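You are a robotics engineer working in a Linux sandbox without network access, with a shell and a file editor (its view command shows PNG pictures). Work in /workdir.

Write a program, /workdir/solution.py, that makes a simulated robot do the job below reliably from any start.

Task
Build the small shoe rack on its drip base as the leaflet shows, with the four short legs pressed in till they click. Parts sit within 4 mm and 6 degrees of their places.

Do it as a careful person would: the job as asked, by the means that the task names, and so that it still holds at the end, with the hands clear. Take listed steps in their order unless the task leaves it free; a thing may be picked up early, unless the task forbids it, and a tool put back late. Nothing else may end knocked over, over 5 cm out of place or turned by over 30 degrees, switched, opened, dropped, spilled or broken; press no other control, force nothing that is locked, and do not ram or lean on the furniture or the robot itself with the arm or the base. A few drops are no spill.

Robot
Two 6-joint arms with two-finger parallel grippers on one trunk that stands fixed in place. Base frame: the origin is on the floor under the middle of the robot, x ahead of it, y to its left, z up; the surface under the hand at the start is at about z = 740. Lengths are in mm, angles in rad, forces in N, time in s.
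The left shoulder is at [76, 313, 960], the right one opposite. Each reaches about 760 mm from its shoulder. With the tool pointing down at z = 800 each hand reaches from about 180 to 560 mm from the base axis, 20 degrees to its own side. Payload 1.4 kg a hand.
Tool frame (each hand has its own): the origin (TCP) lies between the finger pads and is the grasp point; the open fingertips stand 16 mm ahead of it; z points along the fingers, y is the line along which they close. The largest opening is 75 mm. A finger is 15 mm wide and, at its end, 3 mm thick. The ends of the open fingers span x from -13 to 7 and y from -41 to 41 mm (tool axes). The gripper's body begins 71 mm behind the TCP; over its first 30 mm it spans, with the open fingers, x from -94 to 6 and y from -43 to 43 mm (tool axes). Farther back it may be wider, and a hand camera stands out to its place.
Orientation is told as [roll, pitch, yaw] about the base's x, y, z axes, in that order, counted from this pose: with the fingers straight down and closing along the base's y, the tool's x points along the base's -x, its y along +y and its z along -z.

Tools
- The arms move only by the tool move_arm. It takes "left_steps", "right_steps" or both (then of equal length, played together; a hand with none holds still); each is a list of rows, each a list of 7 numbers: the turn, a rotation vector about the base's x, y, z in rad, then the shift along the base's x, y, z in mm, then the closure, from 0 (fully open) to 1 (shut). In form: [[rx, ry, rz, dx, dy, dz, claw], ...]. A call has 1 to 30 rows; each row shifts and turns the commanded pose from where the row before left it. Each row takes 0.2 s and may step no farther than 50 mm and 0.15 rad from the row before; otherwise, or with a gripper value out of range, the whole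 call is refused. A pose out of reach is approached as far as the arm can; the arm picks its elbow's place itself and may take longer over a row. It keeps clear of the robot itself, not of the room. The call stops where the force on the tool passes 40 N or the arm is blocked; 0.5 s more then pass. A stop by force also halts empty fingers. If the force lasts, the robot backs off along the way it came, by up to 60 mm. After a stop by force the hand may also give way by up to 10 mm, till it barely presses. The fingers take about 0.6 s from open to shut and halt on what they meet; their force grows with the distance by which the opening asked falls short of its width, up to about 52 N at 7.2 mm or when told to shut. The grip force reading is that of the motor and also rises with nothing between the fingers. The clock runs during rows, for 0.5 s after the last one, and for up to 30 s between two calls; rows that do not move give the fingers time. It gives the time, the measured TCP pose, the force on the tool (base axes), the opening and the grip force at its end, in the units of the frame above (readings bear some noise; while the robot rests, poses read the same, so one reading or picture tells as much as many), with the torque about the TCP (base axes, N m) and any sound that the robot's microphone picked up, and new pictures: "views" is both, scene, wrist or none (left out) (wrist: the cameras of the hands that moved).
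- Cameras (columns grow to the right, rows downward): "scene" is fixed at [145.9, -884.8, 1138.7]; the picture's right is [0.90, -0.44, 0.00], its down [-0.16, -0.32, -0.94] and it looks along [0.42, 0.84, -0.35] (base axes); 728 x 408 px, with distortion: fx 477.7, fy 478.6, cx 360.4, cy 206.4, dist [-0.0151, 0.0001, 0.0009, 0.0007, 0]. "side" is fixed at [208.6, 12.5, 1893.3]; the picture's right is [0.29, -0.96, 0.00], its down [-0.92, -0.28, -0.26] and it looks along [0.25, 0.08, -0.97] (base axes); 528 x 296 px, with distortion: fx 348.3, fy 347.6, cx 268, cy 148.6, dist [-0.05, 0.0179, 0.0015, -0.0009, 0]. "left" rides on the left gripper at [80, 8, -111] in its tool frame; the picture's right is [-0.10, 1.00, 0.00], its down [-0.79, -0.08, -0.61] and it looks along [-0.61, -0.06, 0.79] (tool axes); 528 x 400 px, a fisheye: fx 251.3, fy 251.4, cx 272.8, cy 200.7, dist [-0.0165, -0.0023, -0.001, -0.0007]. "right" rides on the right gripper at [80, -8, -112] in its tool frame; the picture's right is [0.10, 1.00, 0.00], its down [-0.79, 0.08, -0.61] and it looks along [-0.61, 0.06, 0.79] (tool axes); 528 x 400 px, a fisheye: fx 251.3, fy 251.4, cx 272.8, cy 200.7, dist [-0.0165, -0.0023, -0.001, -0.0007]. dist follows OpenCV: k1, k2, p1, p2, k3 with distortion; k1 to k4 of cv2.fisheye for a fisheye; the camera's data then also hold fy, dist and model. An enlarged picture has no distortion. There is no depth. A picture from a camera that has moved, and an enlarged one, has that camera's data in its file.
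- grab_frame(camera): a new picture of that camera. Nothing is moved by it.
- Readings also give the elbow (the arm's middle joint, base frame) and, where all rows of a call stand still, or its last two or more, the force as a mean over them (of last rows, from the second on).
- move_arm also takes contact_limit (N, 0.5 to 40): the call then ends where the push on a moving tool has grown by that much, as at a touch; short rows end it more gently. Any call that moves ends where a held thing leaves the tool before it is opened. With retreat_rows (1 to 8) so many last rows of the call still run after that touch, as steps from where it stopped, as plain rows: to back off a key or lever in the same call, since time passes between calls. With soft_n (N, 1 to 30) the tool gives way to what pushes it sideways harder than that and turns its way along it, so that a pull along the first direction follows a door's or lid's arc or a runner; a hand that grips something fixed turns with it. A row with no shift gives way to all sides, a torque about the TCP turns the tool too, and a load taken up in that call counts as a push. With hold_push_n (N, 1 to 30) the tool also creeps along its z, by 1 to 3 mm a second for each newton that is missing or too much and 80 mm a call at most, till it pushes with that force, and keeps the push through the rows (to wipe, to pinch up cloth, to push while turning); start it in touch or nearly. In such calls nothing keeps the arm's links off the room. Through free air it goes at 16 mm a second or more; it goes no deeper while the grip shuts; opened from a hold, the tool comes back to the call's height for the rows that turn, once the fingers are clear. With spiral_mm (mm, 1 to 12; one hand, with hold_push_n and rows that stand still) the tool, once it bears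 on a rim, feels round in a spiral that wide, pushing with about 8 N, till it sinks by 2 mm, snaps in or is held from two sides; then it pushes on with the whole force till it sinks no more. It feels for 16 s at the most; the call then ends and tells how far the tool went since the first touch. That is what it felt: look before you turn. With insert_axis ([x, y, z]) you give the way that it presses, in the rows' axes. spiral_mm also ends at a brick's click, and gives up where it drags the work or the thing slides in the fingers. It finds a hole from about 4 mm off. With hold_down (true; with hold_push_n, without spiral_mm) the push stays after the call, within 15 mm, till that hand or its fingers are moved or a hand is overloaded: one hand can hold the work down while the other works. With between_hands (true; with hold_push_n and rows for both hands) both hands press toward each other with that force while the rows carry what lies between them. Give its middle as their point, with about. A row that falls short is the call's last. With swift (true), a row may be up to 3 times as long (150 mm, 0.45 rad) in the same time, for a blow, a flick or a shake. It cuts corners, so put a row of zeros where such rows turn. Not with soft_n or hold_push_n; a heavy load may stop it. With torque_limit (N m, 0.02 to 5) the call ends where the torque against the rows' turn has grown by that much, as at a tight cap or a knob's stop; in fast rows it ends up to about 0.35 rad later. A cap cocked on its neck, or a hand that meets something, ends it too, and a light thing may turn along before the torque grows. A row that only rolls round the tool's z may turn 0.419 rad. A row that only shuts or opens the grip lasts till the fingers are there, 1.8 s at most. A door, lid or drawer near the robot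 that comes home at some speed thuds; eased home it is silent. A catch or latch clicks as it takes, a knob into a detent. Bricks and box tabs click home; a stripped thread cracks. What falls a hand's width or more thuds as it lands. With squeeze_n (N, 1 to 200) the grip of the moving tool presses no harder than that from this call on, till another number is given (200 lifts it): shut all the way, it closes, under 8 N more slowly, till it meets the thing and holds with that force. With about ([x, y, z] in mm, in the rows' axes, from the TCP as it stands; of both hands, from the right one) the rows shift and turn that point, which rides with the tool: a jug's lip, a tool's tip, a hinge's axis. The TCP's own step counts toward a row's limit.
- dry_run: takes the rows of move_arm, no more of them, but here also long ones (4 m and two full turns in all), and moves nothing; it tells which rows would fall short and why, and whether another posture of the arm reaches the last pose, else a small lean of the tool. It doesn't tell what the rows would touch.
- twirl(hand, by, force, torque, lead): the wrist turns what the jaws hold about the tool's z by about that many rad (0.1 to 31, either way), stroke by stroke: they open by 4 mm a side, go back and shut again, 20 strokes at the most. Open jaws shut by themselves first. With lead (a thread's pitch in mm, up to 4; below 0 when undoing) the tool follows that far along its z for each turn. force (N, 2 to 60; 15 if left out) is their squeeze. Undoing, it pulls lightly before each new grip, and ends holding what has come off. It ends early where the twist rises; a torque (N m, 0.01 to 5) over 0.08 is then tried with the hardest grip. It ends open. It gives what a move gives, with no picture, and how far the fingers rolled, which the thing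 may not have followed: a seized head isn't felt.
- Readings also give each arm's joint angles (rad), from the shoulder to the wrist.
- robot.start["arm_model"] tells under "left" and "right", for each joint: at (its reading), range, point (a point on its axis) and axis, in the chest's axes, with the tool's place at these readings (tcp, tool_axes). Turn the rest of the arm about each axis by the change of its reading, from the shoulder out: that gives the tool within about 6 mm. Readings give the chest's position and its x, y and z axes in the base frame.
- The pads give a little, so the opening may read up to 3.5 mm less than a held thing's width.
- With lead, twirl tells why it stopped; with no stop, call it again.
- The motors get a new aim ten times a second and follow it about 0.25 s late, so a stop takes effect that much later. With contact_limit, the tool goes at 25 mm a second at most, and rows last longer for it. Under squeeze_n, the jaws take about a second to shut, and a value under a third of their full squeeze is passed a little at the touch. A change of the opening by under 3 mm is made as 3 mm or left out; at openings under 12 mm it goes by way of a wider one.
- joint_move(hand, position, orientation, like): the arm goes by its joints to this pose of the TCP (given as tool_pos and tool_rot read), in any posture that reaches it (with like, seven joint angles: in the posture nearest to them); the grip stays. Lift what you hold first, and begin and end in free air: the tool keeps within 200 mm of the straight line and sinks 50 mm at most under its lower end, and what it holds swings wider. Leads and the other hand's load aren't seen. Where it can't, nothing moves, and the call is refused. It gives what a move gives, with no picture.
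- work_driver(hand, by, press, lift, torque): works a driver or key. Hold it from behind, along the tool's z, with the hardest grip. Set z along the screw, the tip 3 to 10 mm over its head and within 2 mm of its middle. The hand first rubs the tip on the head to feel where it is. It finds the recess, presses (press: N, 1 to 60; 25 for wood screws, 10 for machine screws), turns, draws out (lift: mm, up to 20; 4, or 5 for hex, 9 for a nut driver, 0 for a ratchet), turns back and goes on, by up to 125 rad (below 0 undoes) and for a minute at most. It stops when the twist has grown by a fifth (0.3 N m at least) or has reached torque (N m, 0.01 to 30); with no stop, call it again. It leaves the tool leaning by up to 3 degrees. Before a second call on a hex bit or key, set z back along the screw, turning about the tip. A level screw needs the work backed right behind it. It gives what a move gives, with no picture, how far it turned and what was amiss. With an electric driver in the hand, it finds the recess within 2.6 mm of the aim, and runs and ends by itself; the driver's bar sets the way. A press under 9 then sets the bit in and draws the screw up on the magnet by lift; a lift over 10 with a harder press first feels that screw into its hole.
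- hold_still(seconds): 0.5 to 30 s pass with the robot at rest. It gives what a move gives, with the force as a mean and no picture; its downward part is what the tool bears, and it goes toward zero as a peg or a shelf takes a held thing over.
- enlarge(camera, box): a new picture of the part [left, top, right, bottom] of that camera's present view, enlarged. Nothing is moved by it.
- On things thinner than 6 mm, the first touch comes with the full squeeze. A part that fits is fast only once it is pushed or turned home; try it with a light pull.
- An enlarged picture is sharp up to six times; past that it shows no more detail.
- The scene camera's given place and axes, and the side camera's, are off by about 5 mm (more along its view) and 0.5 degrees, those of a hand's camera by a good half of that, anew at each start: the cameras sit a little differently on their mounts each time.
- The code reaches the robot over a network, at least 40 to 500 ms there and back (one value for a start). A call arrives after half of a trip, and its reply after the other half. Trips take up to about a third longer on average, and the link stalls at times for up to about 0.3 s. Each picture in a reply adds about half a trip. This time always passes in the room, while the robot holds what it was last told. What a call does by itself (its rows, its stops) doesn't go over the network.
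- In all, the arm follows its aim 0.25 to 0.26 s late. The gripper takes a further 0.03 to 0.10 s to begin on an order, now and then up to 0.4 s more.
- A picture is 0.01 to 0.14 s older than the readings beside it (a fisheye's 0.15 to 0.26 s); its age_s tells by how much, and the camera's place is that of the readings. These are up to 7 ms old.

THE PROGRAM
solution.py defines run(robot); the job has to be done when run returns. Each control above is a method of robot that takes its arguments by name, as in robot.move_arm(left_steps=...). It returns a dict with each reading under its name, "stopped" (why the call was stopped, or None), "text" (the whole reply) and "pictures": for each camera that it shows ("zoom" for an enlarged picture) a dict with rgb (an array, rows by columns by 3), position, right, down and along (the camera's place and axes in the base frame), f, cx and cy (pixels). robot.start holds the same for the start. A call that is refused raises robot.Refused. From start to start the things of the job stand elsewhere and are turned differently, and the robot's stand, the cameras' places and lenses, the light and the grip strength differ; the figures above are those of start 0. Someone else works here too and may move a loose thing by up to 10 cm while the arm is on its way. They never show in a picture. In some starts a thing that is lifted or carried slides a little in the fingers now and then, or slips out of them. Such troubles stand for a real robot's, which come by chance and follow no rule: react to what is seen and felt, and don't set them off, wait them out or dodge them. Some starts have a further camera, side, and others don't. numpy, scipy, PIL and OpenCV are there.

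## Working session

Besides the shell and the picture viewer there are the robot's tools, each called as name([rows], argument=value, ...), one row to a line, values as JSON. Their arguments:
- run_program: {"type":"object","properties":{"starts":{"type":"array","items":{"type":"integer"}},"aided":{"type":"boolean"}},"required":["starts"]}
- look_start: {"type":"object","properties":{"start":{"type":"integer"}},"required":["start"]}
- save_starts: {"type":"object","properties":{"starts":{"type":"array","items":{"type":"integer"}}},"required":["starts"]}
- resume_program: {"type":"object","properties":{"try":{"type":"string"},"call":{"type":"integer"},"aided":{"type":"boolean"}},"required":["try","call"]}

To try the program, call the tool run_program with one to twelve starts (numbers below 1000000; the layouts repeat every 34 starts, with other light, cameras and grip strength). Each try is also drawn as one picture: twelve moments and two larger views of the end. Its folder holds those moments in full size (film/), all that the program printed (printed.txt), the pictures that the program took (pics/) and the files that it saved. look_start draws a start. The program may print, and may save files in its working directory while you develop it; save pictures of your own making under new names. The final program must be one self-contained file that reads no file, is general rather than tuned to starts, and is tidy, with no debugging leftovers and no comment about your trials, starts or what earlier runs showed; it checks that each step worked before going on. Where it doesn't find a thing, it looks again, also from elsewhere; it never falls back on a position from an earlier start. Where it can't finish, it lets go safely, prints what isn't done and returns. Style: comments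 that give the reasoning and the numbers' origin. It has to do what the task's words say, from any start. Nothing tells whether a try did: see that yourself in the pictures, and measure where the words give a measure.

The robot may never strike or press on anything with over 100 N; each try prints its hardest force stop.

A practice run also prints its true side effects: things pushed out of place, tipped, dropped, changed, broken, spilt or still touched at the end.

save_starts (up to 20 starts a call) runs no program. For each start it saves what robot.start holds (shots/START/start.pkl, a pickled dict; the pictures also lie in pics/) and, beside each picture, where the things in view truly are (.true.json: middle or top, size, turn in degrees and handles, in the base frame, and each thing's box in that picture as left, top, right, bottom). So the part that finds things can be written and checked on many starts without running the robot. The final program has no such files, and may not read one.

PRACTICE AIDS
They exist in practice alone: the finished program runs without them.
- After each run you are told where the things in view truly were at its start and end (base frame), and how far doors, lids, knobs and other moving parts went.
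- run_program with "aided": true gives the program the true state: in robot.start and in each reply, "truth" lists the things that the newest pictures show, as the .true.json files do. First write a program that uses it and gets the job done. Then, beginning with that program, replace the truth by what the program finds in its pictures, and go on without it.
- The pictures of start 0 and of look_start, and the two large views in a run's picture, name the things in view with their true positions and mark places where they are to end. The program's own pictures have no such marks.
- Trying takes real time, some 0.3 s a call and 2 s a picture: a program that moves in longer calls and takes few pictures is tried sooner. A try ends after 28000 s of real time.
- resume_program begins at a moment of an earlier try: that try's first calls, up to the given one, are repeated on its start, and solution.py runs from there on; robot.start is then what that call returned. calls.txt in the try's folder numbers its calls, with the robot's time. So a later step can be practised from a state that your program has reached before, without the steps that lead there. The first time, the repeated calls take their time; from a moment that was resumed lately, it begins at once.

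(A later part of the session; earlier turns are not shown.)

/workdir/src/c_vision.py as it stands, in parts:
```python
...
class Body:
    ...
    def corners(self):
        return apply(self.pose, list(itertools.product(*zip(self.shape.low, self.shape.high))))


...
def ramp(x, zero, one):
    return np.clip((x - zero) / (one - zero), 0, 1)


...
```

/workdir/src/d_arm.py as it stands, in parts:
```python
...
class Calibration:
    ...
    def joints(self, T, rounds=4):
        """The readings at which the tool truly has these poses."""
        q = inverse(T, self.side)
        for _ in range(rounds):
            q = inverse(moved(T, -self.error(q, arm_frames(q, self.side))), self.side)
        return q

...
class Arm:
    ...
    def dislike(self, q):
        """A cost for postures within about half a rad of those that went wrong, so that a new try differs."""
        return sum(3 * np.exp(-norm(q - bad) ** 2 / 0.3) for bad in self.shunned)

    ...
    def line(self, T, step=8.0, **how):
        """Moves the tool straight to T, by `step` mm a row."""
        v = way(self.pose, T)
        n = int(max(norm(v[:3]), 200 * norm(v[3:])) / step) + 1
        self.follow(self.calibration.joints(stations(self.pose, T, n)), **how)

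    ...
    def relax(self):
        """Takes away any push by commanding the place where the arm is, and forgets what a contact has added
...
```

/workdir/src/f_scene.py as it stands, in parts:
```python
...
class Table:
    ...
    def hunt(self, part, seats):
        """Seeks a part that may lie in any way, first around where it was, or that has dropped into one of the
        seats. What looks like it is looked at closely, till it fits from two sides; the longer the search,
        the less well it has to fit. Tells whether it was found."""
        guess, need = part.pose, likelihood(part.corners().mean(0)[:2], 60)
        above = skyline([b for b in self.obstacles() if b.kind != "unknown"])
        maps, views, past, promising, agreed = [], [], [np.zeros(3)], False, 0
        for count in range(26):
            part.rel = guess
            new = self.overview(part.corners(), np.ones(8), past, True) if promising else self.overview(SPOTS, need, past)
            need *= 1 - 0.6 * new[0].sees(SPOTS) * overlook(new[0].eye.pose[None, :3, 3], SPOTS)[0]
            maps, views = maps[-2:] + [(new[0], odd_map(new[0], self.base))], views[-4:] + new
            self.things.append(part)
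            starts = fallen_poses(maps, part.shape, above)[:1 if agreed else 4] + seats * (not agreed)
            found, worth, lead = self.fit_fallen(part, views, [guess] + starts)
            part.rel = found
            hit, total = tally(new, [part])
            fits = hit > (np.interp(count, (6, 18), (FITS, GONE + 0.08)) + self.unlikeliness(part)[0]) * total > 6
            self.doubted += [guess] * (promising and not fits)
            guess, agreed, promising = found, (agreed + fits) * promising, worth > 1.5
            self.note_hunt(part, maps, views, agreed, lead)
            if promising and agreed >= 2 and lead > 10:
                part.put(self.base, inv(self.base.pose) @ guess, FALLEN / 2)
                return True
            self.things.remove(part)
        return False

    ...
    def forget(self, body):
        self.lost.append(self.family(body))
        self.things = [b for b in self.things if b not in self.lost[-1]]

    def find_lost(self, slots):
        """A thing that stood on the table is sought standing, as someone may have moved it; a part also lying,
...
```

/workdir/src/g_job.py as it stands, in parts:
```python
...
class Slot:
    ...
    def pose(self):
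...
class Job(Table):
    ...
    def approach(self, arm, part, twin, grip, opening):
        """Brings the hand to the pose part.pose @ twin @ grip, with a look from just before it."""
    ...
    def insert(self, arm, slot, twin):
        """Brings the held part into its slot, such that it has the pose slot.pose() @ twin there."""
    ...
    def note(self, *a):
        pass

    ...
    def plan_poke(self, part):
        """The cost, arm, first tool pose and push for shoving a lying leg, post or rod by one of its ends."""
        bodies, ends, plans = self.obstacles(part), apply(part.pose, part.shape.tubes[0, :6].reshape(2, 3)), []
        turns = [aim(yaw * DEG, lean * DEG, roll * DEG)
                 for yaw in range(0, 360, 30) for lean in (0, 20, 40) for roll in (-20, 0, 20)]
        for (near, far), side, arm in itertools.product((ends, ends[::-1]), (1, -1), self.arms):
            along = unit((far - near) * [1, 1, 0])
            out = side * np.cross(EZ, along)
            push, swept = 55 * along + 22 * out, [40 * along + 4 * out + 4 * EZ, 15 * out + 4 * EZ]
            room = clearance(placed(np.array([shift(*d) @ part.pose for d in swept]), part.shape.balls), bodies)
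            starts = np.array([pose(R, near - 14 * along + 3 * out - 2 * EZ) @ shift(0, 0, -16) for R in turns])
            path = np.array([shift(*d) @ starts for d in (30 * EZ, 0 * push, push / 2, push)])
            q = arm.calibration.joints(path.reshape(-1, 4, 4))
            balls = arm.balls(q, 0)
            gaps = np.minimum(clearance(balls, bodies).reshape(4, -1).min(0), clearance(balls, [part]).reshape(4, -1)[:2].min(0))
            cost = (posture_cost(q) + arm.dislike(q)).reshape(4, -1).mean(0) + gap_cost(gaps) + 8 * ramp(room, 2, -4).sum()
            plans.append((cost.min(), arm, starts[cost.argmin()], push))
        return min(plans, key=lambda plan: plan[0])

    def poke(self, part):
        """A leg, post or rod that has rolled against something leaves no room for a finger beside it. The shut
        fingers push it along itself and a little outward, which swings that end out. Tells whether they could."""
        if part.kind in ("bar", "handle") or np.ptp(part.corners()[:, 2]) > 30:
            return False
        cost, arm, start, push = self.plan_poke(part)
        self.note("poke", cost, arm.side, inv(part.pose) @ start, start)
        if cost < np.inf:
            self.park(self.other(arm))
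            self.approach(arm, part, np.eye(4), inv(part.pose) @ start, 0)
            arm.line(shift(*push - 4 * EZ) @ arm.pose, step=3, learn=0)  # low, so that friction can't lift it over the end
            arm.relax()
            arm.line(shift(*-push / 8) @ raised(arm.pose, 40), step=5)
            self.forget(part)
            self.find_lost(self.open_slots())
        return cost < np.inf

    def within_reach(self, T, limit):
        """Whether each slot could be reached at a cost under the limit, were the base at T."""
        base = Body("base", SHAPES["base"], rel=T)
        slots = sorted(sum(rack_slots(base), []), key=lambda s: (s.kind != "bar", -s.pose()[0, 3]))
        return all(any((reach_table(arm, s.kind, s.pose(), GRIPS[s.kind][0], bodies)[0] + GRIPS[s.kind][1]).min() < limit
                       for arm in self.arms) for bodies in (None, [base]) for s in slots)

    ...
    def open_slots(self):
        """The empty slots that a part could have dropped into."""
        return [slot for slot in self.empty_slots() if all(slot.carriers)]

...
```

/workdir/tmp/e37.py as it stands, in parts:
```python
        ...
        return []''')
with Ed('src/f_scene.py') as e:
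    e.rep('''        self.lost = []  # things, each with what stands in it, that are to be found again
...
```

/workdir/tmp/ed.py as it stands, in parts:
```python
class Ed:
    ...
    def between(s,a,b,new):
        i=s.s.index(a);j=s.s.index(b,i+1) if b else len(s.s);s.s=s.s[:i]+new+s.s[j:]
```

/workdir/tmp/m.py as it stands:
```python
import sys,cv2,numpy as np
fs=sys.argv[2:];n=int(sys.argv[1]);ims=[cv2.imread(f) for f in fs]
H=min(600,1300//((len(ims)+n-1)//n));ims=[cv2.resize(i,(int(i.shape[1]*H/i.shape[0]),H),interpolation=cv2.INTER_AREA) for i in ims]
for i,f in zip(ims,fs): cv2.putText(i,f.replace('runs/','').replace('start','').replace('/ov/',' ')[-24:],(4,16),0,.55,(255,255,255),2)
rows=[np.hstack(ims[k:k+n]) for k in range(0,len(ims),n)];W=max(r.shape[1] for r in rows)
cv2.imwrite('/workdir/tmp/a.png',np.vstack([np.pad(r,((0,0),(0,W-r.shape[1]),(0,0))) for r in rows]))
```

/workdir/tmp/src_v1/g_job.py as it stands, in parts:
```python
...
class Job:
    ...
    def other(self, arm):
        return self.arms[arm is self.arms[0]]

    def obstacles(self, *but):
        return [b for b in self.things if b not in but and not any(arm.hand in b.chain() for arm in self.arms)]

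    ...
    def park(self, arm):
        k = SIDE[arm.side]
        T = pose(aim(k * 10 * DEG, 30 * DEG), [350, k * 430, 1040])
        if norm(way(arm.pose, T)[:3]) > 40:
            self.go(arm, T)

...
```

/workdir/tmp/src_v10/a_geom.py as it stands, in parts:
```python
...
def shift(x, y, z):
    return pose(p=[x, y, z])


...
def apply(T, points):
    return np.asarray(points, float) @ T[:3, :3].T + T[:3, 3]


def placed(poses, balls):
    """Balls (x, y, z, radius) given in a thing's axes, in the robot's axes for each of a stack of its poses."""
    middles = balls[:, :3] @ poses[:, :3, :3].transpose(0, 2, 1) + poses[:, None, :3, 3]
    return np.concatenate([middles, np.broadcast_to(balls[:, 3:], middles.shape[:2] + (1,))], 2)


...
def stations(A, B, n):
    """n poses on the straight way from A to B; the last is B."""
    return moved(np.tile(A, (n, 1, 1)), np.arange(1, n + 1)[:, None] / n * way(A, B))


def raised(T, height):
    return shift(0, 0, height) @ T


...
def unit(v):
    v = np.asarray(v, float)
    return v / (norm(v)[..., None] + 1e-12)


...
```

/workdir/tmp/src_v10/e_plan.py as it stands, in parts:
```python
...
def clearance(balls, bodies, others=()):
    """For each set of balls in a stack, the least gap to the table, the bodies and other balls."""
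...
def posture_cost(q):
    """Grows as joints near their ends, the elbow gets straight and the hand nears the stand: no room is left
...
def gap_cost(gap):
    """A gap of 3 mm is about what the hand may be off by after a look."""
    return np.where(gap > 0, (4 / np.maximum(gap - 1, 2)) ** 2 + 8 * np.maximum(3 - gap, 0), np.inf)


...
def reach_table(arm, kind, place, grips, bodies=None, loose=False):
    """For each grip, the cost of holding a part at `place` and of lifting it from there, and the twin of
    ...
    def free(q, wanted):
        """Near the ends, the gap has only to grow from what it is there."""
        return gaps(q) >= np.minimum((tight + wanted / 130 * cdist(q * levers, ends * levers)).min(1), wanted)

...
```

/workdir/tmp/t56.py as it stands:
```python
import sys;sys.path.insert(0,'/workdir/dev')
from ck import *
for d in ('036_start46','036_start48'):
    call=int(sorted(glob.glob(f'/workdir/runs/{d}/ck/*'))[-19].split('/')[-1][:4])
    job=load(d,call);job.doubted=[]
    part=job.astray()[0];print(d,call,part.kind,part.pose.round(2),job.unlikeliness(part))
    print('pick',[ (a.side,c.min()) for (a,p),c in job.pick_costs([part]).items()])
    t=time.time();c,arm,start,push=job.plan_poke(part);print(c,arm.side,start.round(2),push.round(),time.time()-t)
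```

```bash
cd /workdir && grep -v "find " runs/037_start46/printed.txt | cut -c1-200 | head -90
```

```text
RESTORE /workdir/runs/036_start46/ck/0096_250.0.pkl 250.5
CHECKPOINT call 96 t 250.0 pics 27 cpu 1
== poke cost 1.0 left [ 11.  -7. -21.] z[-0.58  0.66  0.47] -> [492. 333.] 150
    [96] open l 0 -> 0.0 [0.0 0.0 0.0 0.0 0.0 0.0]
    [97] open l 0 -> 0.0 [0.0 0.0 0.0 0.0 0.0 0.0]
    [97] go l [484.4 330.9 792.6] err [-0.1 -1.7 -0.8 -0.2 0.4 -0.2] q [-0.06  0.53  2.    0.12  0.18 -0.4 ] t 255.4
  [98] look18 x1 l[1.1 -0.4 1.1 -0.0 0.2 -0.0] base:0.80[-0.7 -0.2 0.0 0.0 0.0 -0.1] leg:0.44[0.5 0.3 0.6 -0.1 0.1 0.0] 1.0s
    [99] line l [486.8 330.9 784.8] err [0.3 1.1 -0.3 0.4 0.3 0.0] F [ 0. -0.  1.] 
    [100] line l [489.7 332.3 773.0] err [-0.0 0.0 -0.3 -0.1 0.1 -0.0] F [-1.  0. -0.] 
    [101] line l [492.3 332.6 761.5] err [0.6 -0.2 1.5 0.1 0.0 0.0] F [-1. -0.  1.] 
    [102] line l [543.0 300.7 759.0] err [1.8 0.7 0.9 -0.2 -0.4 0.3] F [-2. -0.  0.] 
    [103] relax l [0.2 1.7 0.7 -0.0 -0.0 0.1] bias [1.3 0.4 1.3 -0.2 -0.4 -0.3] F [ 1.  1. -0.]
    [104] line l [538.7 307.1 800.6] err [0.1 0.3 -2.2 -0.1 -0.2 0.1] F [ 2. -1.  0.] 
    [105] open l 0 -> 0.0 [0.0 0.0 0.0 0.0 0.0 0.0]
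    [105] go l [467.7 226.8 1033.5] err [1.2 0.1 -0.1 0.3 -0.1 0.1] q [-0.06  0.46  1.06  1.31 -0.28  0.2 ] t 273.3
  [106] scout19 l [1.1 0.1 0.3 0.3 0.1 0.2] known ['base', 'leaflet', 'rest', 'holder', 'bar', 'bar', 'bar', 'bar'] cpu 5
   hunt leg at [515.4 336.3 754.3] z[1.0 -0.1 -0.2] y[0.0 -0.7 0.7] hit 8/12 agreed 0 lead 4 cpu 6
    [106] open l 0 -> 0.0 [0.0 0.0 0.0 0.0 0.0 0.0]
    [107] open l 0 -> 0.0 [0.0 0.0 0.0 0.0 0.0 0.0]
    [107] go l [482.3 174.1 990.8] err [-0.2 1.1 1.4 -0.1 0.1 0.3] q [-0.28  0.39  1.31  1.01  0.09  0.6 ] t 278.1
  [109] scout20 l [0.1 0.6 -0.3 0.0 0.2 0.0] known ['base', 'leaflet', 'rest', 'holder', 'bar', 'bar', 'bar', 'bar'] cpu 7
   hunt leg at [571.9 325.8 745.6] z[-1.0 0.2 0.0] y[-0.2 -1.0 0.2] hit 58/78 agreed 1 lead 29 cpu 9
    [109] open l 0 -> 0.0 [0.0 0.0 0.0 0.0 0.0 0.0]
    [110] open l 0 -> 0.0 [0.0 0.0 0.0 0.0 0.0 0.0]
    [110] go l [525.4 186.5 1037.6] err [0.1 -0.5 0.0 0.1 0.1 -0.2] q [-0.06  0.26  1.53  0.69 -0.31  1.38] t 284.6
  [112] scout21 l [0.1 1.0 -0.1 -0.0 0.2 0.1] known ['base', 'leaflet', 'rest', 'holder', 'bar', 'bar', 'bar', 'bar'] cpu 10
   hunt leg at [571.8 325.5 746.0] z[-1.0 0.2 0.0] y[-0.2 -1.0 0.2] hit 108/140 agreed 2 lead 55 cpu 11
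CHECKPOINT call 112 t 284.6 pics 33 cpu 11
== poke cost 1.0 left [-10.  11.  76.] z[ 0.85 -0.51 -0.15] -> [496. 332.] 150
    [112] open l 0 -> 0.0 [0.0 0.0 0.0 0.0 0.0 0.0]
    [113] open l 0 -> 0.0 [0.0 0.0 0.0 0.0 0.0 0.0]
    [113] go l [486.0 313.6 773.7] err [-0.3 -0.5 1.3 -0.5 0.1 0.1] q [-0.15  0.79  1.61  0.56  0.35 -0.35] t 292.7
  [114] look22 x1 l[0.8 0.7 0.4 -0.1 0.1 0.0] base:0.82[-0.2 0.0 0.0 0.0 0.0 0.0] leg:0.59[0.3 -0.2 0.4 0.5 0.2 -0.0] 0.9s
    [115] line l [485.2 314.6 773.0] err [-1.8 0.0 -0.6 -0.0 0.5 -0.0] F [1. 0. 0.] 
    [116] shake l [485.2 314.6 773.0] err [-0.7 -0.4 -0.5 -0.2 -0.2 -0.1] F [ 1. -0. -0.] ()
    [117] line l [490.3 323.3 766.7] err [2.1 -0.8 1.2 0.1 -0.4 0.1] F [-3. -0.  0.] 
    [118] line l [496.0 332.4 760.9] err [-0.1 -0.7 1.0 0.2 -0.3 0.1] F [-2.  0.  1.] 
    [119] line l [545.8 299.8 757.8] err [1.7 1.3 0.9 -0.2 0.0 -0.1] F [-3.  1.  1.] 
    [120] relax l [1.6 1.6 1.5 -0.1 -0.2 0.1] bias [0.9 1.3 0.3 0.1 0.0 0.1] F [-0.  0.  1.]
    [121] line l [542.8 306.7 800.2] err [-4.1 2.2 -5.4 -0.1 1.2 0.1] F [-0.  0. -1.] 
    [122] open l 0 -> 0.0 [0.0 0.0 0.0 0.0 0.0 0.0]
    [122] go l [468.7 227.1 1033.6] err [4.9 0.4 3.8 0.5 -0.5 0.3] q [-0.06  0.48  1.02  1.32 -0.27  0.2 ] t 313.4
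  [123] scout23 l [-0.0 0.2 0.1 0.1 0.0 0.1] known ['base', 'leaflet', 'rest', 'holder', 'bar', 'bar', 'bar', 'bar'] cpu 15
   hunt leg at [572.1 326.9 746.2] z[-1.0 0.2 0.0] y[-0.2 -1.0 0.2] hit 8/11 agreed 0 lead 4 cpu 16
    [123] open l 0 -> 0.0 [0.0 0.0 0.0 0.0 0.0 0.0]
    [124] open l 0 -> 0.0 [0.0 0.0 0.0 0.0 0.0 0.0]
    [124] go l [453.1 181.2 938.2] err [0.7 1.0 -0.0 0.1 -0.1 0.3] q [-0.34  0.52  1.32  1.11  0.12  0.25] t 318.3
  [126] scout24 l [0.5 0.2 -0.0 -0.1 -0.2 0.0] known ['base', 'leaflet', 'rest', 'holder', 'bar', 'bar', 'bar', 'bar'] cpu 18
   hunt leg at [572.4 325.8 745.5] z[-1.0 0.2 0.0] y[-0.2 -1.0 0.2] hit 64/83 agreed 1 lead 33 cpu 20
    [126] open l 0 -> 0.0 [0.0 0.0 0.0 0.0 0.0 0.0]
    [127] open l 0 -> 0.0 [0.0 0.0 0.0 0.0 0.0 0.0]
    [127] go l [540.6 145.8 969.3] err [-0.6 -0.4 -0.5 -0.0 -0.2 -0.1] q [-0.22  0.66  1.03  1.07 -0.11  1.06] t 325.1
  [129] scout25 l [0.6 0.3 -0.1 -0.0 0.1 -0.0] known ['base', 'leaflet', 'rest', 'holder', 'bar', 'bar', 'bar', 'bar'] cpu 21
   hunt leg at [572.1 325.7 745.8] z[-1.0 0.2 0.0] y[-0.2 -1.0 0.2] hit 108/142 agreed 2 lead 54 cpu 22
CHECKPOINT call 129 t 325.1 pics 39 cpu 23
== poke cost 1.5 left [-11.  11.  76.] z[ 0.85 -0.51 -0.14] -> [497. 332.] 150
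    [129] open l 0 -> 0.0 [0.0 0.0 0.0 0.0 0.0 0.0]
    [130] open l 0 -> 0.0 [0.0 0.0 0.0 0.0 0.0 0.0]
    [130] go l [486.3 313.9 772.9] err [-0.8 -0.2 -0.7 -0.1 0.2 0.0] q [-0.16  0.79  1.62  0.55  0.36 -0.35] t 332.7
  [131] look26 x1 l[0.1 0.0 0.1 0.0 0.0 -0.0] base:0.84[-0.3 -0.1 0.0 0.0 0.0 0.0] leg:0.65[0.3 -0.3 0.2 0.5 0.1 -0.0] 0.9s
    [132] line l [485.8 314.9 772.3] err [0.1 -0.1 -1.0 0.1 0.0 0.1] F [ 2. -1. -0.] 
    [133] line l [491.2 323.8 765.7] err [-1.3 -0.8 3.0 -0.0 -0.2 -0.3] F [-2.  0.  1.] 
    [134] line l [496.5 332.7 760.2] err [-0.1 0.1 0.4 -0.1 -0.0 -0.1] F [-2. -0.  1.] 
    [135] line l [546.2 300.9 756.5] err [0.2 1.2 0.8 -0.3 -0.2 0.0] F [-3.  1. -0.] 
    [136] relax l [1.0 1.1 0.6 -0.1 -0.1 0.1] bias [1.5 -0.2 0.4 -0.0 -0.0 -0.1] F [-3.  1.  1.]
    [137] line l [541.2 307.2 797.9] err [-2.1 1.0 -4.8 0.1 0.5 0.1] F [ 3. -1. -1.] 
    [138] open l 0 -> 0.0 [0.0 0.0 0.0 0.0 0.0 0.0]
    [138] go l [468.7 227.3 1033.7] err [3.4 0.4 2.9 0.2 -0.1 0.4] q [-0.06  0.47  1.03  1.33 -0.28  0.2 ] t 350.3
  [139] scout27 l [-0.0 -0.1 0.2 -0.0 0.1 -0.1] known ['base', 'leaflet', 'rest', 'holder', 'bar', 'bar', 'bar', 'bar'] cpu 26
   hunt leg at [572.3 327.0 745.8] z[-1.0 0.2 0.0] y[-0.2 -1.0 0.2] hit 7/10 agreed 0 lead 3 cpu 27
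    [139] open l 0 -> 0.0 [0.0 0.0 0.0 0.0 0.0 0.0]
    [140] open l 0 -> 0.0 [0.0 0.0 0.0 0.0 0.0 0.0]
    [140] go l [453.4 181.4 938.2] err [1.5 0.7 -2.2 0.0 0.2 0.2] q [-0.33  0.53  1.31  1.11  0.12  0.25] t 355.3
  [142] scout28 l [0.0 0.2 0.0 -0.0 -0.0 0.0] known ['base', 'leaflet', 'rest', 'holder', 'bar', 'bar', 'bar', 'bar'] cpu 29
   hunt leg at [572.8 325.9 745.3] z[-1.0 0.2 0.0] y[-0.2 -1.0 0.2] hit 64/83 agreed 1 lead 32 cpu 31
    [142] open l 0 -> 0.0 [0.0 0.0 0.0 0.0 0.0 0.0]
    [143] open l 0 -> 0.0 [0.0 0.0 0.0 0.0 0.0 0.0]
    [143] go l [468.4 332.2 986.8] err [-0.2 0.9 2.5 0.3 0.1 -0.1] q [ 0.01  0.32  1.42  1.01  0.14 -0.03] t 361.9
  [145] scout29 l [-1.1 0.3 0.0 -0.0 0.1 -0.0] known ['base', 'leaflet', 'rest', 'holder', 'bar', 'bar', 'bar', 'bar'] cpu 32
   hunt leg at [573.3 325.9 745.0] z[-1.0 0.2 0.0] y[-0.2 -1.0 0.2] hit 119/154 agreed 2 lead 60 cpu 34
CHECKPOINT call 145 t 361.9 pics 45 cpu 34
== poke cost 6.1 left [-11.  11.  75.] z[ 0.85 -0.51 -0.12] -> [498. 333.] 150
    [145] open l 0 -> 0.0 [0.0 0.0 0.0 0.0 0.0 0.0]
    [146] open l 0 -> 0.0 [0.0 0.0 0.0 0.0 0.0 0.0]
    [146] go l [487.6 315.1 771.2] err [-0.3 -2.7 1.7 -0.5 -0.4 -0.2] q [-0.16  0.79  1.62  0.54  0.35 -0.35] t 368.6
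  [147] look30 x1 l[0.2 0.6 0.2 0.0 0.1 -0.0] base:0.83[-0.2 -0.2 0.0 0.0 0.0 -0.0] leg:0.57[0.2 -0.2 -0.1 -0.0 -0.1 -0.0] 0.8s
    [148] line l [487.9 315.2 771.1] err [-1.4 -0.7 0.4 -0.3 0.2 -0.2] F [-2. -0.  0.] 
    [149] shake l [487.9 315.2 771.1] err [1.4 0.9 -0.9 0.1 -0.2 0.1] F [-0. -0. -1.] ()
    [150] shake l [487.9 315.2 771.1] err [-1.5 -0.7 -2.0 -0.0 0.4 0.0] F [ 1.  0. -1.] ()
    [151] line l [492.3 323.9 764.1] err [0.7 0.8 1.8 -0.1 0.0 0.1] F [-1. -0.  1.] 
```

```bash
cd /workdir && grep -n -A12 Traceback runs/037_start46/printed.txt | cut -c1-200 | tail -14; python3 tmp/m.py 3 runs/037_start46/ov/018_0.jpg runs/037_start46/ov/020_1.jpg runs/037_start46/ov/022_0.jpg
```

```text
539:Traceback (most recent call last):
540-  File "solution.py", line 15, in run
541-    job.work();msg='DONE'
542-    ~~~~~~~~^^
543-  File "/workdir/src/g_job.py", line 628, in work
544-    self.build()
545-    ~~~~~~~~~~^^
546-  File "/workdir/src/g_job.py", line 579, in build
547-    self.next_step()
548-    ~~~~~~~~~~~~~~^^
549-  File "<string>", line 6, in g
550-  File "/workdir/dev/hooks.py", line 22, in <lambda>
551-    f=getattr(cls,name);setattr(cls,name,lambda self,*a,**k:g(f,self,*a,**k))
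```

View /workdir/tmp/a.png

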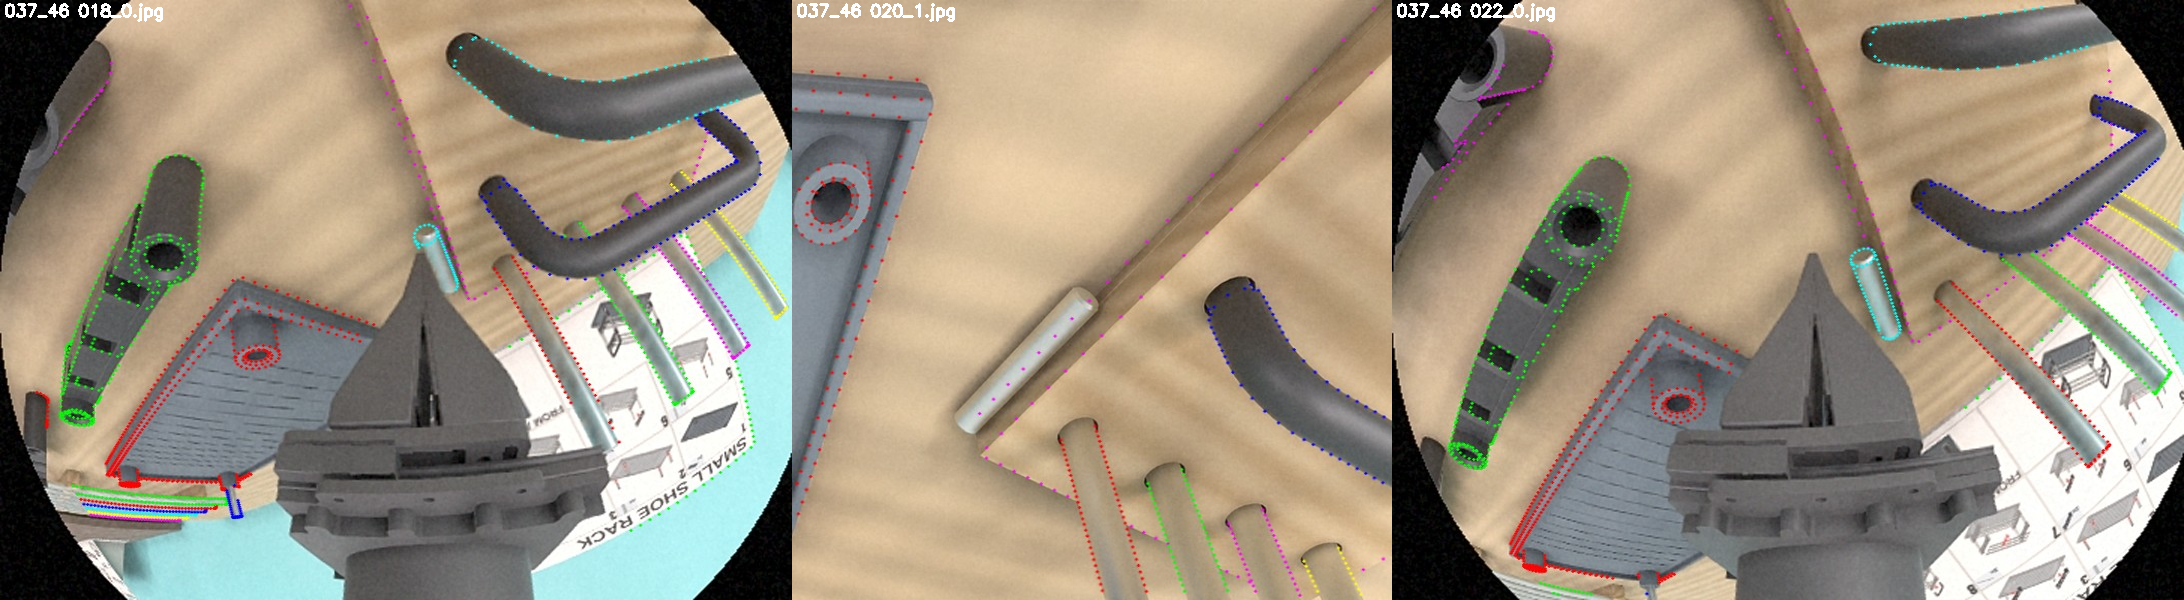

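```bash
cd /workdir && grep -A32 Traceback runs/037_start46/printed.txt | cut -c1-160 | tail -14; cat > tmp/e39.py <<'EOF'
import sys;sys.path.insert(0,'/workdir/tmp');from ed import Ed
with Ed('src/f_scene.py') as e:
    e.rep("self.doubted += [guess] * (promising and not fits)","if promising and not fits:\n                self.doubted.append(guess)")
with Ed('src/g_job.py') as e:
    e.rep("first tool pose and push for shoving","first tool pose and shifts from there for shoving")
    e.rep('''            push, swept = 55 * along + 22 * out, [40 * along + 4 * out + 4 * EZ, 15 * out + 4 * EZ]
''','''            pushes, swept = [20 * along, 55 * along + 20 * out], [40 * along + 4 * out + 4 * EZ, 15 * out + 4 * EZ]
''')
    e.rep("near - 14 * along + 3 * out - 2 * EZ","near - 14 * along + 2 * out - 2 * EZ")
    e.rep("for d in (30 * EZ, 0 * push, push / 2, push)])","for d in (30 * EZ, 0 * EZ, *pushes)])")
    e.rep("starts[cost.argmin()], push))","starts[cost.argmin()], pushes))")
    e.rep("cost, arm, start, push = self.plan_poke(part)","cost, arm, start, pushes = self.plan_poke(part)")
    e.between('''            self.approach(arm, part, np.eye(4), inv(part.pose) @ start, 0)''','''            self.forget(part)
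            self.find_lost(self.open_slots())
        return''','''            grip = inv(part.pose) @ start
            self.approach(arm, part, np.eye(4), grip, 0)
            for push in pushes:  # 3 mm low, so that the joints' friction can't take the tips over the end
                arm.line(shift(*push - 3 * EZ) @ part.pose @ grip, step=3, learn=0)
            arm.relax()
            arm.line(raised(shift(*-push / 8) @ arm.pose, 40), step=5)
''')
EOF
python3 tmp/e39.py; python3 tmp/t56.py | grep -A4 -E "^[0-9.]+ (left|right)"
```

```text
    ~~~~~~~~~^^^^^^
  File "/workdir/src/g_job.py", line 318, in fill
    if astray and min(cost.min() for cost in here.values()) > 16 and self.poke(astray[0]):
                                                                     ~~~~~~~~~^^^^^^^^^^^
  File "/workdir/src/g_job.py", line 430, in poke
    self.find_lost(self.open_slots())
    ~~~~~~~~~~~~~~^^^^^^^^^^^^^^^^^^^
  File "/workdir/src/f_scene.py", line 484, in find_lost
    if body.kind not in LIFT or not self.hunt(body, [s.pose() for s in slots if s.kind == body.kind]):
                                    ~~~~~~~~~^^^^^^^^^^^^^^^^^^^^^^^^^^^^^^^^^^^^^^^^^^^^^^^^^^^^^^^^
  File "/workdir/src/f_scene.py", line 455, in hunt
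    self.doubted += [guess] * (promising and not fits)
                    ~~~~~~~~^~~~~~~~~~~~~~~~~~~~~~~~~~
TypeError: can't multiply sequence by non-int of type 'numpy.bool'Traceback (most recent call last):
  File "/workdir/tmp/t56.py", line 8, in <module>
    t=time.time();c,arm,start,push=job.plan_poke(part);print(c,arm.side,start.round(2),push.round(),time.time()-t)
                                                                                       ^^^^^^^^^^
AttributeError: 'list' object has no attribute 'round'. Did you mean: 'count'?
```

resume_program(try="036_start46", call=96, aided=true)

```text
start 46: the program ran to its end; ended at 493 s after 101 calls; force stops 0; side effects: none; picture: runs/038_start46/film.png
truly, at the start (base frame, mm): drip base middle [578.0, 80.0, 754.0], turned -83.0 degrees; long post middle [584.0, 490.0, 811.0], turned -103.0 degrees; long post middle [573.0, 445.0, 811.0], turned -103.0 degrees; long post middle [563.0, 399.0, 811.0], turned -103.0 degrees; long post middle [552.0, 354.0, 811.0], turned -103.0 degrees; side bar middle [337.0, 222.0, 762.0], turned -10.0 degrees; side bar middle [342.0, -8.0, 762.0], turned -173.0 degrees; shelf rod middle [578.0, -183.0, 763.0], turned 0.0 degrees; shelf rod middle [577.0, -221.0, 763.0], turned 0.0 degrees; shelf rod middle [577.0, -259.0, 763.0], turned 0.0 degrees; side bar middle [413.0, 210.0, 762.0], turned -179.0 degrees; side bar middle [404.0, -27.0, 762.0], turned 7.0 degrees; shelf rod middle [577.0, -297.0, 763.0], turned 0.0 degrees; shelf rod middle [577.0, -335.0, 763.0], turned 0.0 degrees; shelf rod middle [576.0, -373.0, 763.0], turned 0.0 degrees; hoop handle middle [446.0, 451.0, 784.0], turned -13.0 degrees
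truly, at the end (base frame, mm): drip base middle [578.0, 81.0, 754.0], turned -83.0 degrees; long post middle [584.0, 490.0, 811.0], turned -103.0 degrees; long post middle [573.0, 445.0, 811.0], turned -103.0 degrees; long post middle [563.0, 400.0, 811.0], turned -103.0 degrees; long post middle [552.0, 354.0, 811.0], turned -103.0 degrees; side bar middle [337.0, 222.0, 762.0], turned -10.0 degrees; side bar middle [342.0, -8.0, 762.0], turned -173.0 degrees; shelf rod middle [578.0, -183.0, 763.0], turned 0.0 degrees; shelf rod middle [577.0, -221.0, 763.0], turned 0.0 degrees; shelf rod middle [577.0, -259.0, 763.0], turned 0.0 degrees; side bar middle [411.0, 206.0, 762.0], turned -177.0 degrees; side bar middle [404.0, -27.0, 762.0], turned 7.0 degrees; shelf rod middle [577.0, -297.0, 763.0], turned 0.0 degrees; shelf rod middle [577.0, -335.0, 763.0], turned 0.0 degrees; shelf rod middle [576.0, -373.0, 763.0], turned 0.0 degrees; hoop handle middle [446.0, 451.0, 784.0], turned -13.0 degrees
                                                                                                                                                                                                                                                                                                                                                                                                                                                                                                                                                                                                                                                                                                                                                                                                                                                                                                                                                                                                                                                                                                                                                                                                                                                                                                                                                                                                                                   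                                                                                                                                                                                                                                                                                                                                                                                                                                                                                                                                                                                                                                                                                                                                                                                                                                                                                                                                                                                                                                                                                                                                                DeadEnd('LIMIT')
```

resume_program(try="036_start48", call=368, aided=true)

```text
start 48: the program ran to its end; ended at 1146 s after 100 calls; force stops 0; side effects: none; picture: runs/039_start48/film.png
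truly, at the start (base frame, mm): drip base middle [617.0, -41.0, 754.0], turned -76.0 degrees; long post middle [576.0, 370.0, 811.0], turned -93.0 degrees; long post middle [574.0, 323.0, 811.0], turned -93.0 degrees; long post middle [571.0, 276.0, 811.0], turned -93.0 degrees; long post middle [568.0, 230.0, 811.0], turned -93.0 degrees; side bar middle [379.0, 105.0, 762.0], turned 3.0 degrees; side bar middle [386.0, -166.0, 762.0], turned -163.0 degrees; shelf rod middle [501.0, -327.0, 763.0], turned -2.0 degrees; shelf rod middle [499.0, -365.0, 763.0], turned -2.0 degrees; shelf rod middle [498.0, -403.0, 763.0], turned -2.0 degrees; side bar middle [447.0, 75.0, 762.0], turned -175.0 degrees; side bar middle [448.0, -155.0, 762.0], turned 0.0 degrees; shelf rod middle [496.0, -441.0, 763.0], turned -2.0 degrees; shelf rod middle [495.0, -479.0, 763.0], turned -2.0 degrees; shelf rod middle [493.0, -517.0, 763.0], turned -2.0 degrees; hoop handle middle [447.0, 307.0, 784.0], turned -3.0 degrees
truly, at the end (base frame, mm): drip base middle [616.0, -41.0, 754.0], turned -76.0 degrees; long post middle [575.0, 367.0, 811.0], turned -93.0 degrees; long post middle [572.0, 321.0, 811.0], turned -93.0 degrees; long post middle [569.0, 274.0, 811.0], turned -93.0 degrees; long post middle [723.0, -174.0, 877.0], turned -61.0 degrees; side bar middle [379.0, 105.0, 762.0], turned 3.0 degrees; side bar middle [578.0, 109.0, 810.0], turned -76.0 degrees; shelf rod middle [656.0, -32.0, 817.0], turned 104.0 degrees; shelf rod middle [617.0, -42.0, 817.0], turned 104.0 degrees; shelf rod middle [498.0, -402.0, 763.0], turned -2.0 degrees; side bar middle [655.0, -191.0, 810.0], turned 104.0 degrees; side bar middle [448.0, -155.0, 762.0], turned 0.0 degrees; shelf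 rod middle [496.0, -440.0, 763.0], turned -2.0 degrees; shelf rod middle [577.0, -49.0, 817.0], turned 104.0 degrees; shelf rod middle [493.0, -516.0, 763.0], turned -2.0 degrees; hoop handle middle [446.0, 305.0, 784.0], turned -3.0 degrees
                                                                                                                                                                                                                                                                                                                                                                                                                                                                                                                                                                                                                                                                                                                                                                                                                                                                                                                                                                                                                                                                                                                                                                                                                                                                                                                                                                                                                                                                                                                                                                                                                                                                                                                                                                                                                                                                                                                                                                                                                                                                                                                                                                                                                                             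                                                                                                                                                                                                                                                                                                                                      DeadEnd('LIMIT')
```

```bash
cd /workdir && cat > tmp/dig.sh <<'EOF'
for d in "$@"; do echo "#### $d"; grep -E "^==|Trying anew|PLACED|INSPECT|hunt|!! [^h]|Error|DONE|While|These" runs/$d/printed.txt | sed -E 's/ +/ /g' | cut -c1-${W:-140} | uniq -c | sed -E 's/^ +1 //'; done
EOF
bash tmp/dig.sh 038_start46 039_start48
```

```text
#### 038_start46
== poke cost 1.2 left [ 12. -6. -18.] z[-0.75 0.59 0.31] -> [494. 331.] 180
 hunt leg at [569.7 327.6 744.0] z[-0.9 0.1 0.5] y[0.5 0.2 0.9] hit 7/12 agreed 0 lead 2 cpu 5
 hunt leg at [577.9 326.3 743.0] z[-1.0 0.1 0.1] y[0.1 1.0 -0.0] hit 60/82 agreed 1 lead 29 cpu 9
 hunt leg at [576.4 324.8 745.7] z[-1.0 0.2 0.0] y[0.1 0.7 -0.7] hit 117/151 agreed 2 lead 60 cpu 11
== poke cost 1.6 left [ 3. -14. 76.] z[-0.39 0.91 -0.15] -> [501. 332.] 150
 hunt leg at [495.4 231.0 748.0] z[0.0 -0.0 1.0] y[-1.0 -0.1 0.0] hit 4/8 agreed 0 lead 1 cpu 16
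 hunt leg at [538.5 327.5 750.7] z[1.0 -0.1 -0.1] y[-0.1 -0.6 -0.8] hit 16/28 agreed 0 lead 5 cpu 19
 hunt leg at [539.5 328.2 751.6] z[1.0 -0.1 -0.1] y[-0.2 -0.6 -0.8] hit 75/107 agreed 1 lead 34 cpu 22
 hunt leg at [538.4 331.6 746.9] z[1.0 -0.2 -0.0] y[-0.1 -0.7 -0.7] hit 140/182 agreed 2 lead 71 cpu 25
== leg cost 37.1 left [-15. 0. 45.] z[0.98 0. 0.17] HANDOVER [500. 0. 900.] z[ 0.61 -0.61 -0.5 ] [ 0. 0. 42.] z[ 0.64 0. -0.77]
== leg cost 5.4 right [ 0. 0. 42.] z[ 0.64 0. -0.77] HANDOVER [500. 0. 900.] z[ 0.84 0.48 -0.26] [ 0. 0. 51.] z[ 0.87 0. -0.5 ]
== leg cost 1.0 left [ 0. 0. 51.] z[ 0.87 0. -0.5 ] 
 job.work();msg='DONE'
#### 039_start48
== poke cost 3.1 left [ 11. 9. -14.] z[-0.86 -0.51 0.01] -> [451. 197.] 180
Trying anew: the post isn't where it was.
== poke cost 5.5 left [ 11. 9. -14.] z[-0.86 -0.51 0.01] -> [452. 197.] 180
Trying anew: the post isn't where it was.
== poke cost 6.5 left [ 11. 6. -18.] z[-0.88 -0.35 0.31] -> [447. 199.] 60
 hunt post at [465.2 198.9 746.6] z[1.0 -0.0 0.0] y[-0.0 -0.9 0.5] hit 14/27 agreed 0 lead 4 cpu 12
 hunt post at [641.5 187.4 744.6] z[-1.0 -0.1 -0.0] y[0.0 -0.1 -1.0] hit 102/158 agreed 1 lead 42 cpu 15
 hunt post at [641.4 188.1 744.7] z[-1.0 -0.1 0.0] y[0.0 -0.1 -1.0] hit 185/305 agreed 2 lead 69 cpu 18
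== poke cost 20.6 left [ 1. -13. 149.] z[ 0.05 0.94 -0.34] -> [493. 171.] 180
Trying anew: the post isn't where it was.
== poke cost 20.0 left [ 1. -13. 149.] z[ 0.05 0.94 -0.34] -> [493. 171.] 180
 hunt post at [597.0 177.4 740.2] z[-0.7 -0.0 0.7] y[-0.7 0.1 -0.7] hit 14/26 agreed 0 lead 4 cpu 26
 hunt post at [663.9 189.2 744.6] z[-1.0 -0.1 0.0] y[0.1 -1.0 0.3] hit 122/179 agreed 1 lead 54 cpu 29
 hunt post at [663.9 189.3 744.5] z[-1.0 -0.1 0.0] y[0.1 -1.0 0.3] hit 229/328 agreed 2 lead 104 cpu 32
== post cost 21.7 left [-15. 0. 23.] z[0.98 0. 0.17] HANDOVER [420. 0. 900.] z[ 0.68 -0.68 -0.26] [ 0. 0. 94.] z[ 0.87 0. -0.5 ]
== post cost 0.8 right [ 0. 0. 94.] z[ 0.87 0. -0.5 ] 
 * PLACED post 0.77 [-0.2 0.5 0.1]
 job.work();msg='DONE'
```

```bash
cd /workdir && cat > tmp/e40.py <<'EOF'
import sys;sys.path.insert(0,'/workdir/tmp');from ed import Ed
with Ed('src/g_job.py') as e:
    e.between('''    def plan_poke(self, part):''','''    def within_reach(self''','''    def plan_poke(self, part):
        """The cost, arm, first tool pose and push for shoving a lying part along itself to where it can be taken."""
        bodies, ends, plans = self.obstacles(part), apply(part.pose, part.shape.tubes[0, :6].reshape(2, 3)), []
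        turns = [aim(yaw * DEG, lean * DEG, roll * DEG)
                 for yaw in range(0, 360, 30) for lean in (0, 20, 40) for roll in (-20, 0, 20)]
        for (near, far), length in itertools.product((ends, ends[::-1]), (25, 50, 80, 120)):
            along = unit((far - near) * [1, 1, 0])
            swept = stations(part.pose, shift(*length * along) @ part.pose, 4)
            after = min(reach_table(arm, part.kind, swept[-1], GRIPS[part.kind][0], bodies)[0].min() for arm in self.arms)
            blocked = ramp(clearance(placed(raised(swept, 4), part.shape.balls), bodies).min(), -3, -8)
            push = (14 + length) * along  # the fingertips start 14 mm before the end, and 2 mm off its middle
            starts = np.array([pose(R, near - 14 * along + side * np.cross(EZ, along) - 2 * EZ) @ shift(0, 0, -16)
                               for R in turns for side in (-2, 2)])
            path = np.concatenate([shift(*d) @ starts for d in (30 * EZ, 0 * push, push / 2, push)])
            for arm in self.arms:
                q = arm.calibration.joints(path, 3)
                balls = arm.balls(q, 0)
                gaps = np.r_[clearance(balls, bodies), clearance(balls[:len(balls) // 2], [part])].reshape(6, -1).min(0)
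                cost = (posture_cost(q) + arm.dislike(q)).reshape(4, -1).mean(0) + gap_cost(gaps)
                plans.append((cost.min() + min(after, 25) + 30 * blocked + length / 30, arm, starts[cost.argmin()], push))
        return min(plans, key=lambda plan: plan[0])

    def poke(self, part):
        """A leg, post or rod that has rolled against something leaves no room for a finger beside it. The shut
        fingers push it along till one end is free. Tells whether they could."""
        if part.kind in ("bar", "handle") or np.ptp(part.corners()[:, 2]) > 30:
            return False
        cost, arm, start, push = self.plan_poke(part)
        self.note("poke", cost, arm.side, inv(part.pose) @ start, shift(*push) @ start)
        if cost < np.inf:
            grip = inv(part.pose) @ start
            self.park(self.other(arm))
            self.approach(arm, part, np.eye(4), grip, 0)
            # Aimed 3 mm low, so that the joints' friction can't take the tips over the end.
            arm.line(shift(*push - 3 * EZ) @ part.pose @ grip, step=3, learn=0)
            arm.relax()
            arm.line(raised(shift(*-8 * unit(push)) @ arm.pose, 40), step=5)
            self.forget(part)
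            self.find_lost(self.open_slots())
        return cost < np.inf

''')
EOF
python3 tmp/e40.py; export OMP_NUM_THREADS=1 OPENBLAS_NUM_THREADS=1; python3 tmp/t56.py | grep -A4 -E "^[0-9.]+ (left|right)"
```

```text
5.259027958442543 left [[ -0.94  -0.12   0.32 494.04]
 [  0.     0.94   0.34 330.82]
 [ -0.34   0.32  -0.88 761.56]
 [  0.     0.     0.     1.  ]] [ 92. -17.  -0.] 2.511737108230591
036_start48 368 post [[  0.03  -0.04   1.   464.94]
--
13.966836300719441 left [[ -1.     0.     0.   451.35]
 [  0.     1.     0.   196.85]
 [  0.     0.    -1.   760.04]
 [  0.     0.     0.     1.  ]] [64. -3. -0.] 3.6039130687713623
```

resume_program(try="036_start48", call=368, aided=true)

```text
start 48: the program ran to its end; ended at 1098 s after 75 calls; force stops 0; side effects: none; picture: runs/040_start48/film.png
truly, at the start (base frame, mm): drip base middle [617.0, -41.0, 754.0], turned -76.0 degrees; long post middle [576.0, 370.0, 811.0], turned -93.0 degrees; long post middle [574.0, 323.0, 811.0], turned -93.0 degrees; long post middle [571.0, 276.0, 811.0], turned -93.0 degrees; long post middle [568.0, 230.0, 811.0], turned -93.0 degrees; side bar middle [379.0, 105.0, 762.0], turned 3.0 degrees; side bar middle [386.0, -166.0, 762.0], turned -163.0 degrees; shelf rod middle [501.0, -327.0, 763.0], turned -2.0 degrees; shelf rod middle [499.0, -365.0, 763.0], turned -2.0 degrees; shelf rod middle [498.0, -403.0, 763.0], turned -2.0 degrees; side bar middle [447.0, 75.0, 762.0], turned -175.0 degrees; side bar middle [448.0, -155.0, 762.0], turned 0.0 degrees; shelf rod middle [496.0, -441.0, 763.0], turned -2.0 degrees; shelf rod middle [495.0, -479.0, 763.0], turned -2.0 degrees; shelf rod middle [493.0, -517.0, 763.0], turned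 -2.0 degrees; hoop handle middle [447.0, 307.0, 784.0], turned -3.0 degrees
truly, at the end (base frame, mm): drip base middle [616.0, -41.0, 754.0], turned -76.0 degrees; long post middle [575.0, 367.0, 811.0], turned -93.0 degrees; long post middle [572.0, 321.0, 811.0], turned -93.0 degrees; long post middle [569.0, 274.0, 811.0], turned -93.0 degrees; long post middle [723.0, -174.0, 877.0], turned -70.0 degrees; side bar middle [379.0, 105.0, 762.0], turned 3.0 degrees; side bar middle [578.0, 109.0, 810.0], turned -76.0 degrees; shelf rod middle [656.0, -32.0, 817.0], turned 104.0 degrees; shelf rod middle [617.0, -42.0, 817.0], turned 104.0 degrees; shelf rod middle [498.0, -402.0, 763.0], turned -2.0 degrees; side bar middle [655.0, -191.0, 810.0], turned 104.0 degrees; side bar middle [448.0, -155.0, 762.0], turned 0.0 degrees; shelf rod middle [496.0, -440.0, 763.0], turned -2.0 degrees; shelf rod middle [577.0, -49.0, 817.0], turned 104.0 degrees; shelf rod middle [493.0, -516.0, 763.0], turned -2.0 degrees; hoop handle middle [446.0, 305.0, 784.0], turned -3.0 degrees
                                                                                                                                                                                                                                                                                                                                                                                                                                                                                                                                                                                                                                                                                                                                                                                                                                                                                                                                                                                                                                                                                                                                                                                                                                                                                                                                                    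                                                                                                                                                                                                                                                                                                                                                                                                                                                                                                                                                                                                                                                                                                                                                                                                                                                                                                                                                                                                                                                                                                                                                                                                                               DeadEnd('LIMIT')
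```

resume_program(try="036_start45", call=190, aided=true)

```text
start 45: the program ran to its end; ended at 2126 s after 807 calls; force stops 0; side effects: tr rod00 is still touched; picture: runs/041_start45/film.png
truly, at the start (base frame, mm): drip base middle [495.0, -71.0, 754.0], turned -85.0 degrees; long post middle [545.0, 424.0, 811.0], turned -67.0 degrees; long post middle [563.0, 381.0, 811.0], turned -67.0 degrees; long post middle [581.0, 338.0, 811.0], turned -67.0 degrees; long post middle [599.0, 295.0, 811.0], turned -67.0 degrees; side bar middle [309.0, 51.0, 762.0], turned -178.0 degrees; side bar middle [302.0, -154.0, 762.0], turned 174.0 degrees; shelf rod middle [452.0, -321.0, 763.0], turned 4.0 degrees; shelf rod middle [455.0, -358.0, 763.0], turned 4.0 degrees; shelf rod middle [457.0, -396.0, 763.0], turned 4.0 degrees; side bar middle [483.0, 151.0, 762.0], turned 95.0 degrees; side bar middle [354.0, -138.0, 762.0], turned -1.0 degrees; shelf rod middle [460.0, -434.0, 763.0], turned 4.0 degrees; shelf rod middle [463.0, -472.0, 763.0], turned 4.0 degrees; shelf rod middle [466.0, -510.0, 763.0], turned 4.0 degrees; hoop handle middle [457.0, 311.0, 784.0], turned 23.0 degrees
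truly, at the end (base frame, mm): drip base middle [495.0, -71.0, 754.0], turned -85.0 degrees; long post middle [545.0, 424.0, 811.0], turned -67.0 degrees; long post middle [563.0, 381.0, 811.0], turned -67.0 degrees; long post middle [581.0, 338.0, 811.0], turned -67.0 degrees; long post middle [599.0, 295.0, 811.0], turned -67.0 degrees; side bar middle [508.0, -225.0, 810.0], turned 95.0 degrees; side bar middle [302.0, -154.0, 762.0], turned 174.0 degrees; shelf rod middle [538.0, -72.0, 839.0], turned -86.0 degrees; shelf rod middle [454.0, -358.0, 763.0], turned 4.0 degrees; shelf rod middle [457.0, -396.0, 763.0], turned 4.0 degrees; side bar middle [483.0, 83.0, 810.0], turned 95.0 degrees; side bar middle [354.0, -138.0, 762.0], turned -1.0 degrees; shelf rod middle [460.0, -434.0, 763.0], turned 4.0 degrees; shelf rod middle [463.0, -472.0, 763.0], turned 4.0 degrees; shelf rod middle [466.0, -510.0, 763.0], turned 4.0 degrees; hoop handle middle [456.0, 311.0, 784.0], turned 23.0 degrees
                                                                                                                                                                                                                                                                                                                                                                                                                                                                                                                                                                                                                                                                                                                                                                                                                                                                                                                                                                                                                                                                                                                                                                                                                                                                                                                                                                                                                                      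                                                                                                                                                                                                                                                                                                                                                                                                                                                                                                                                                                                                                                                                                                                                                                                                                                                                                                                                                                                                                                                                                                                             DeadEnd("the rod doesn't go in")
```

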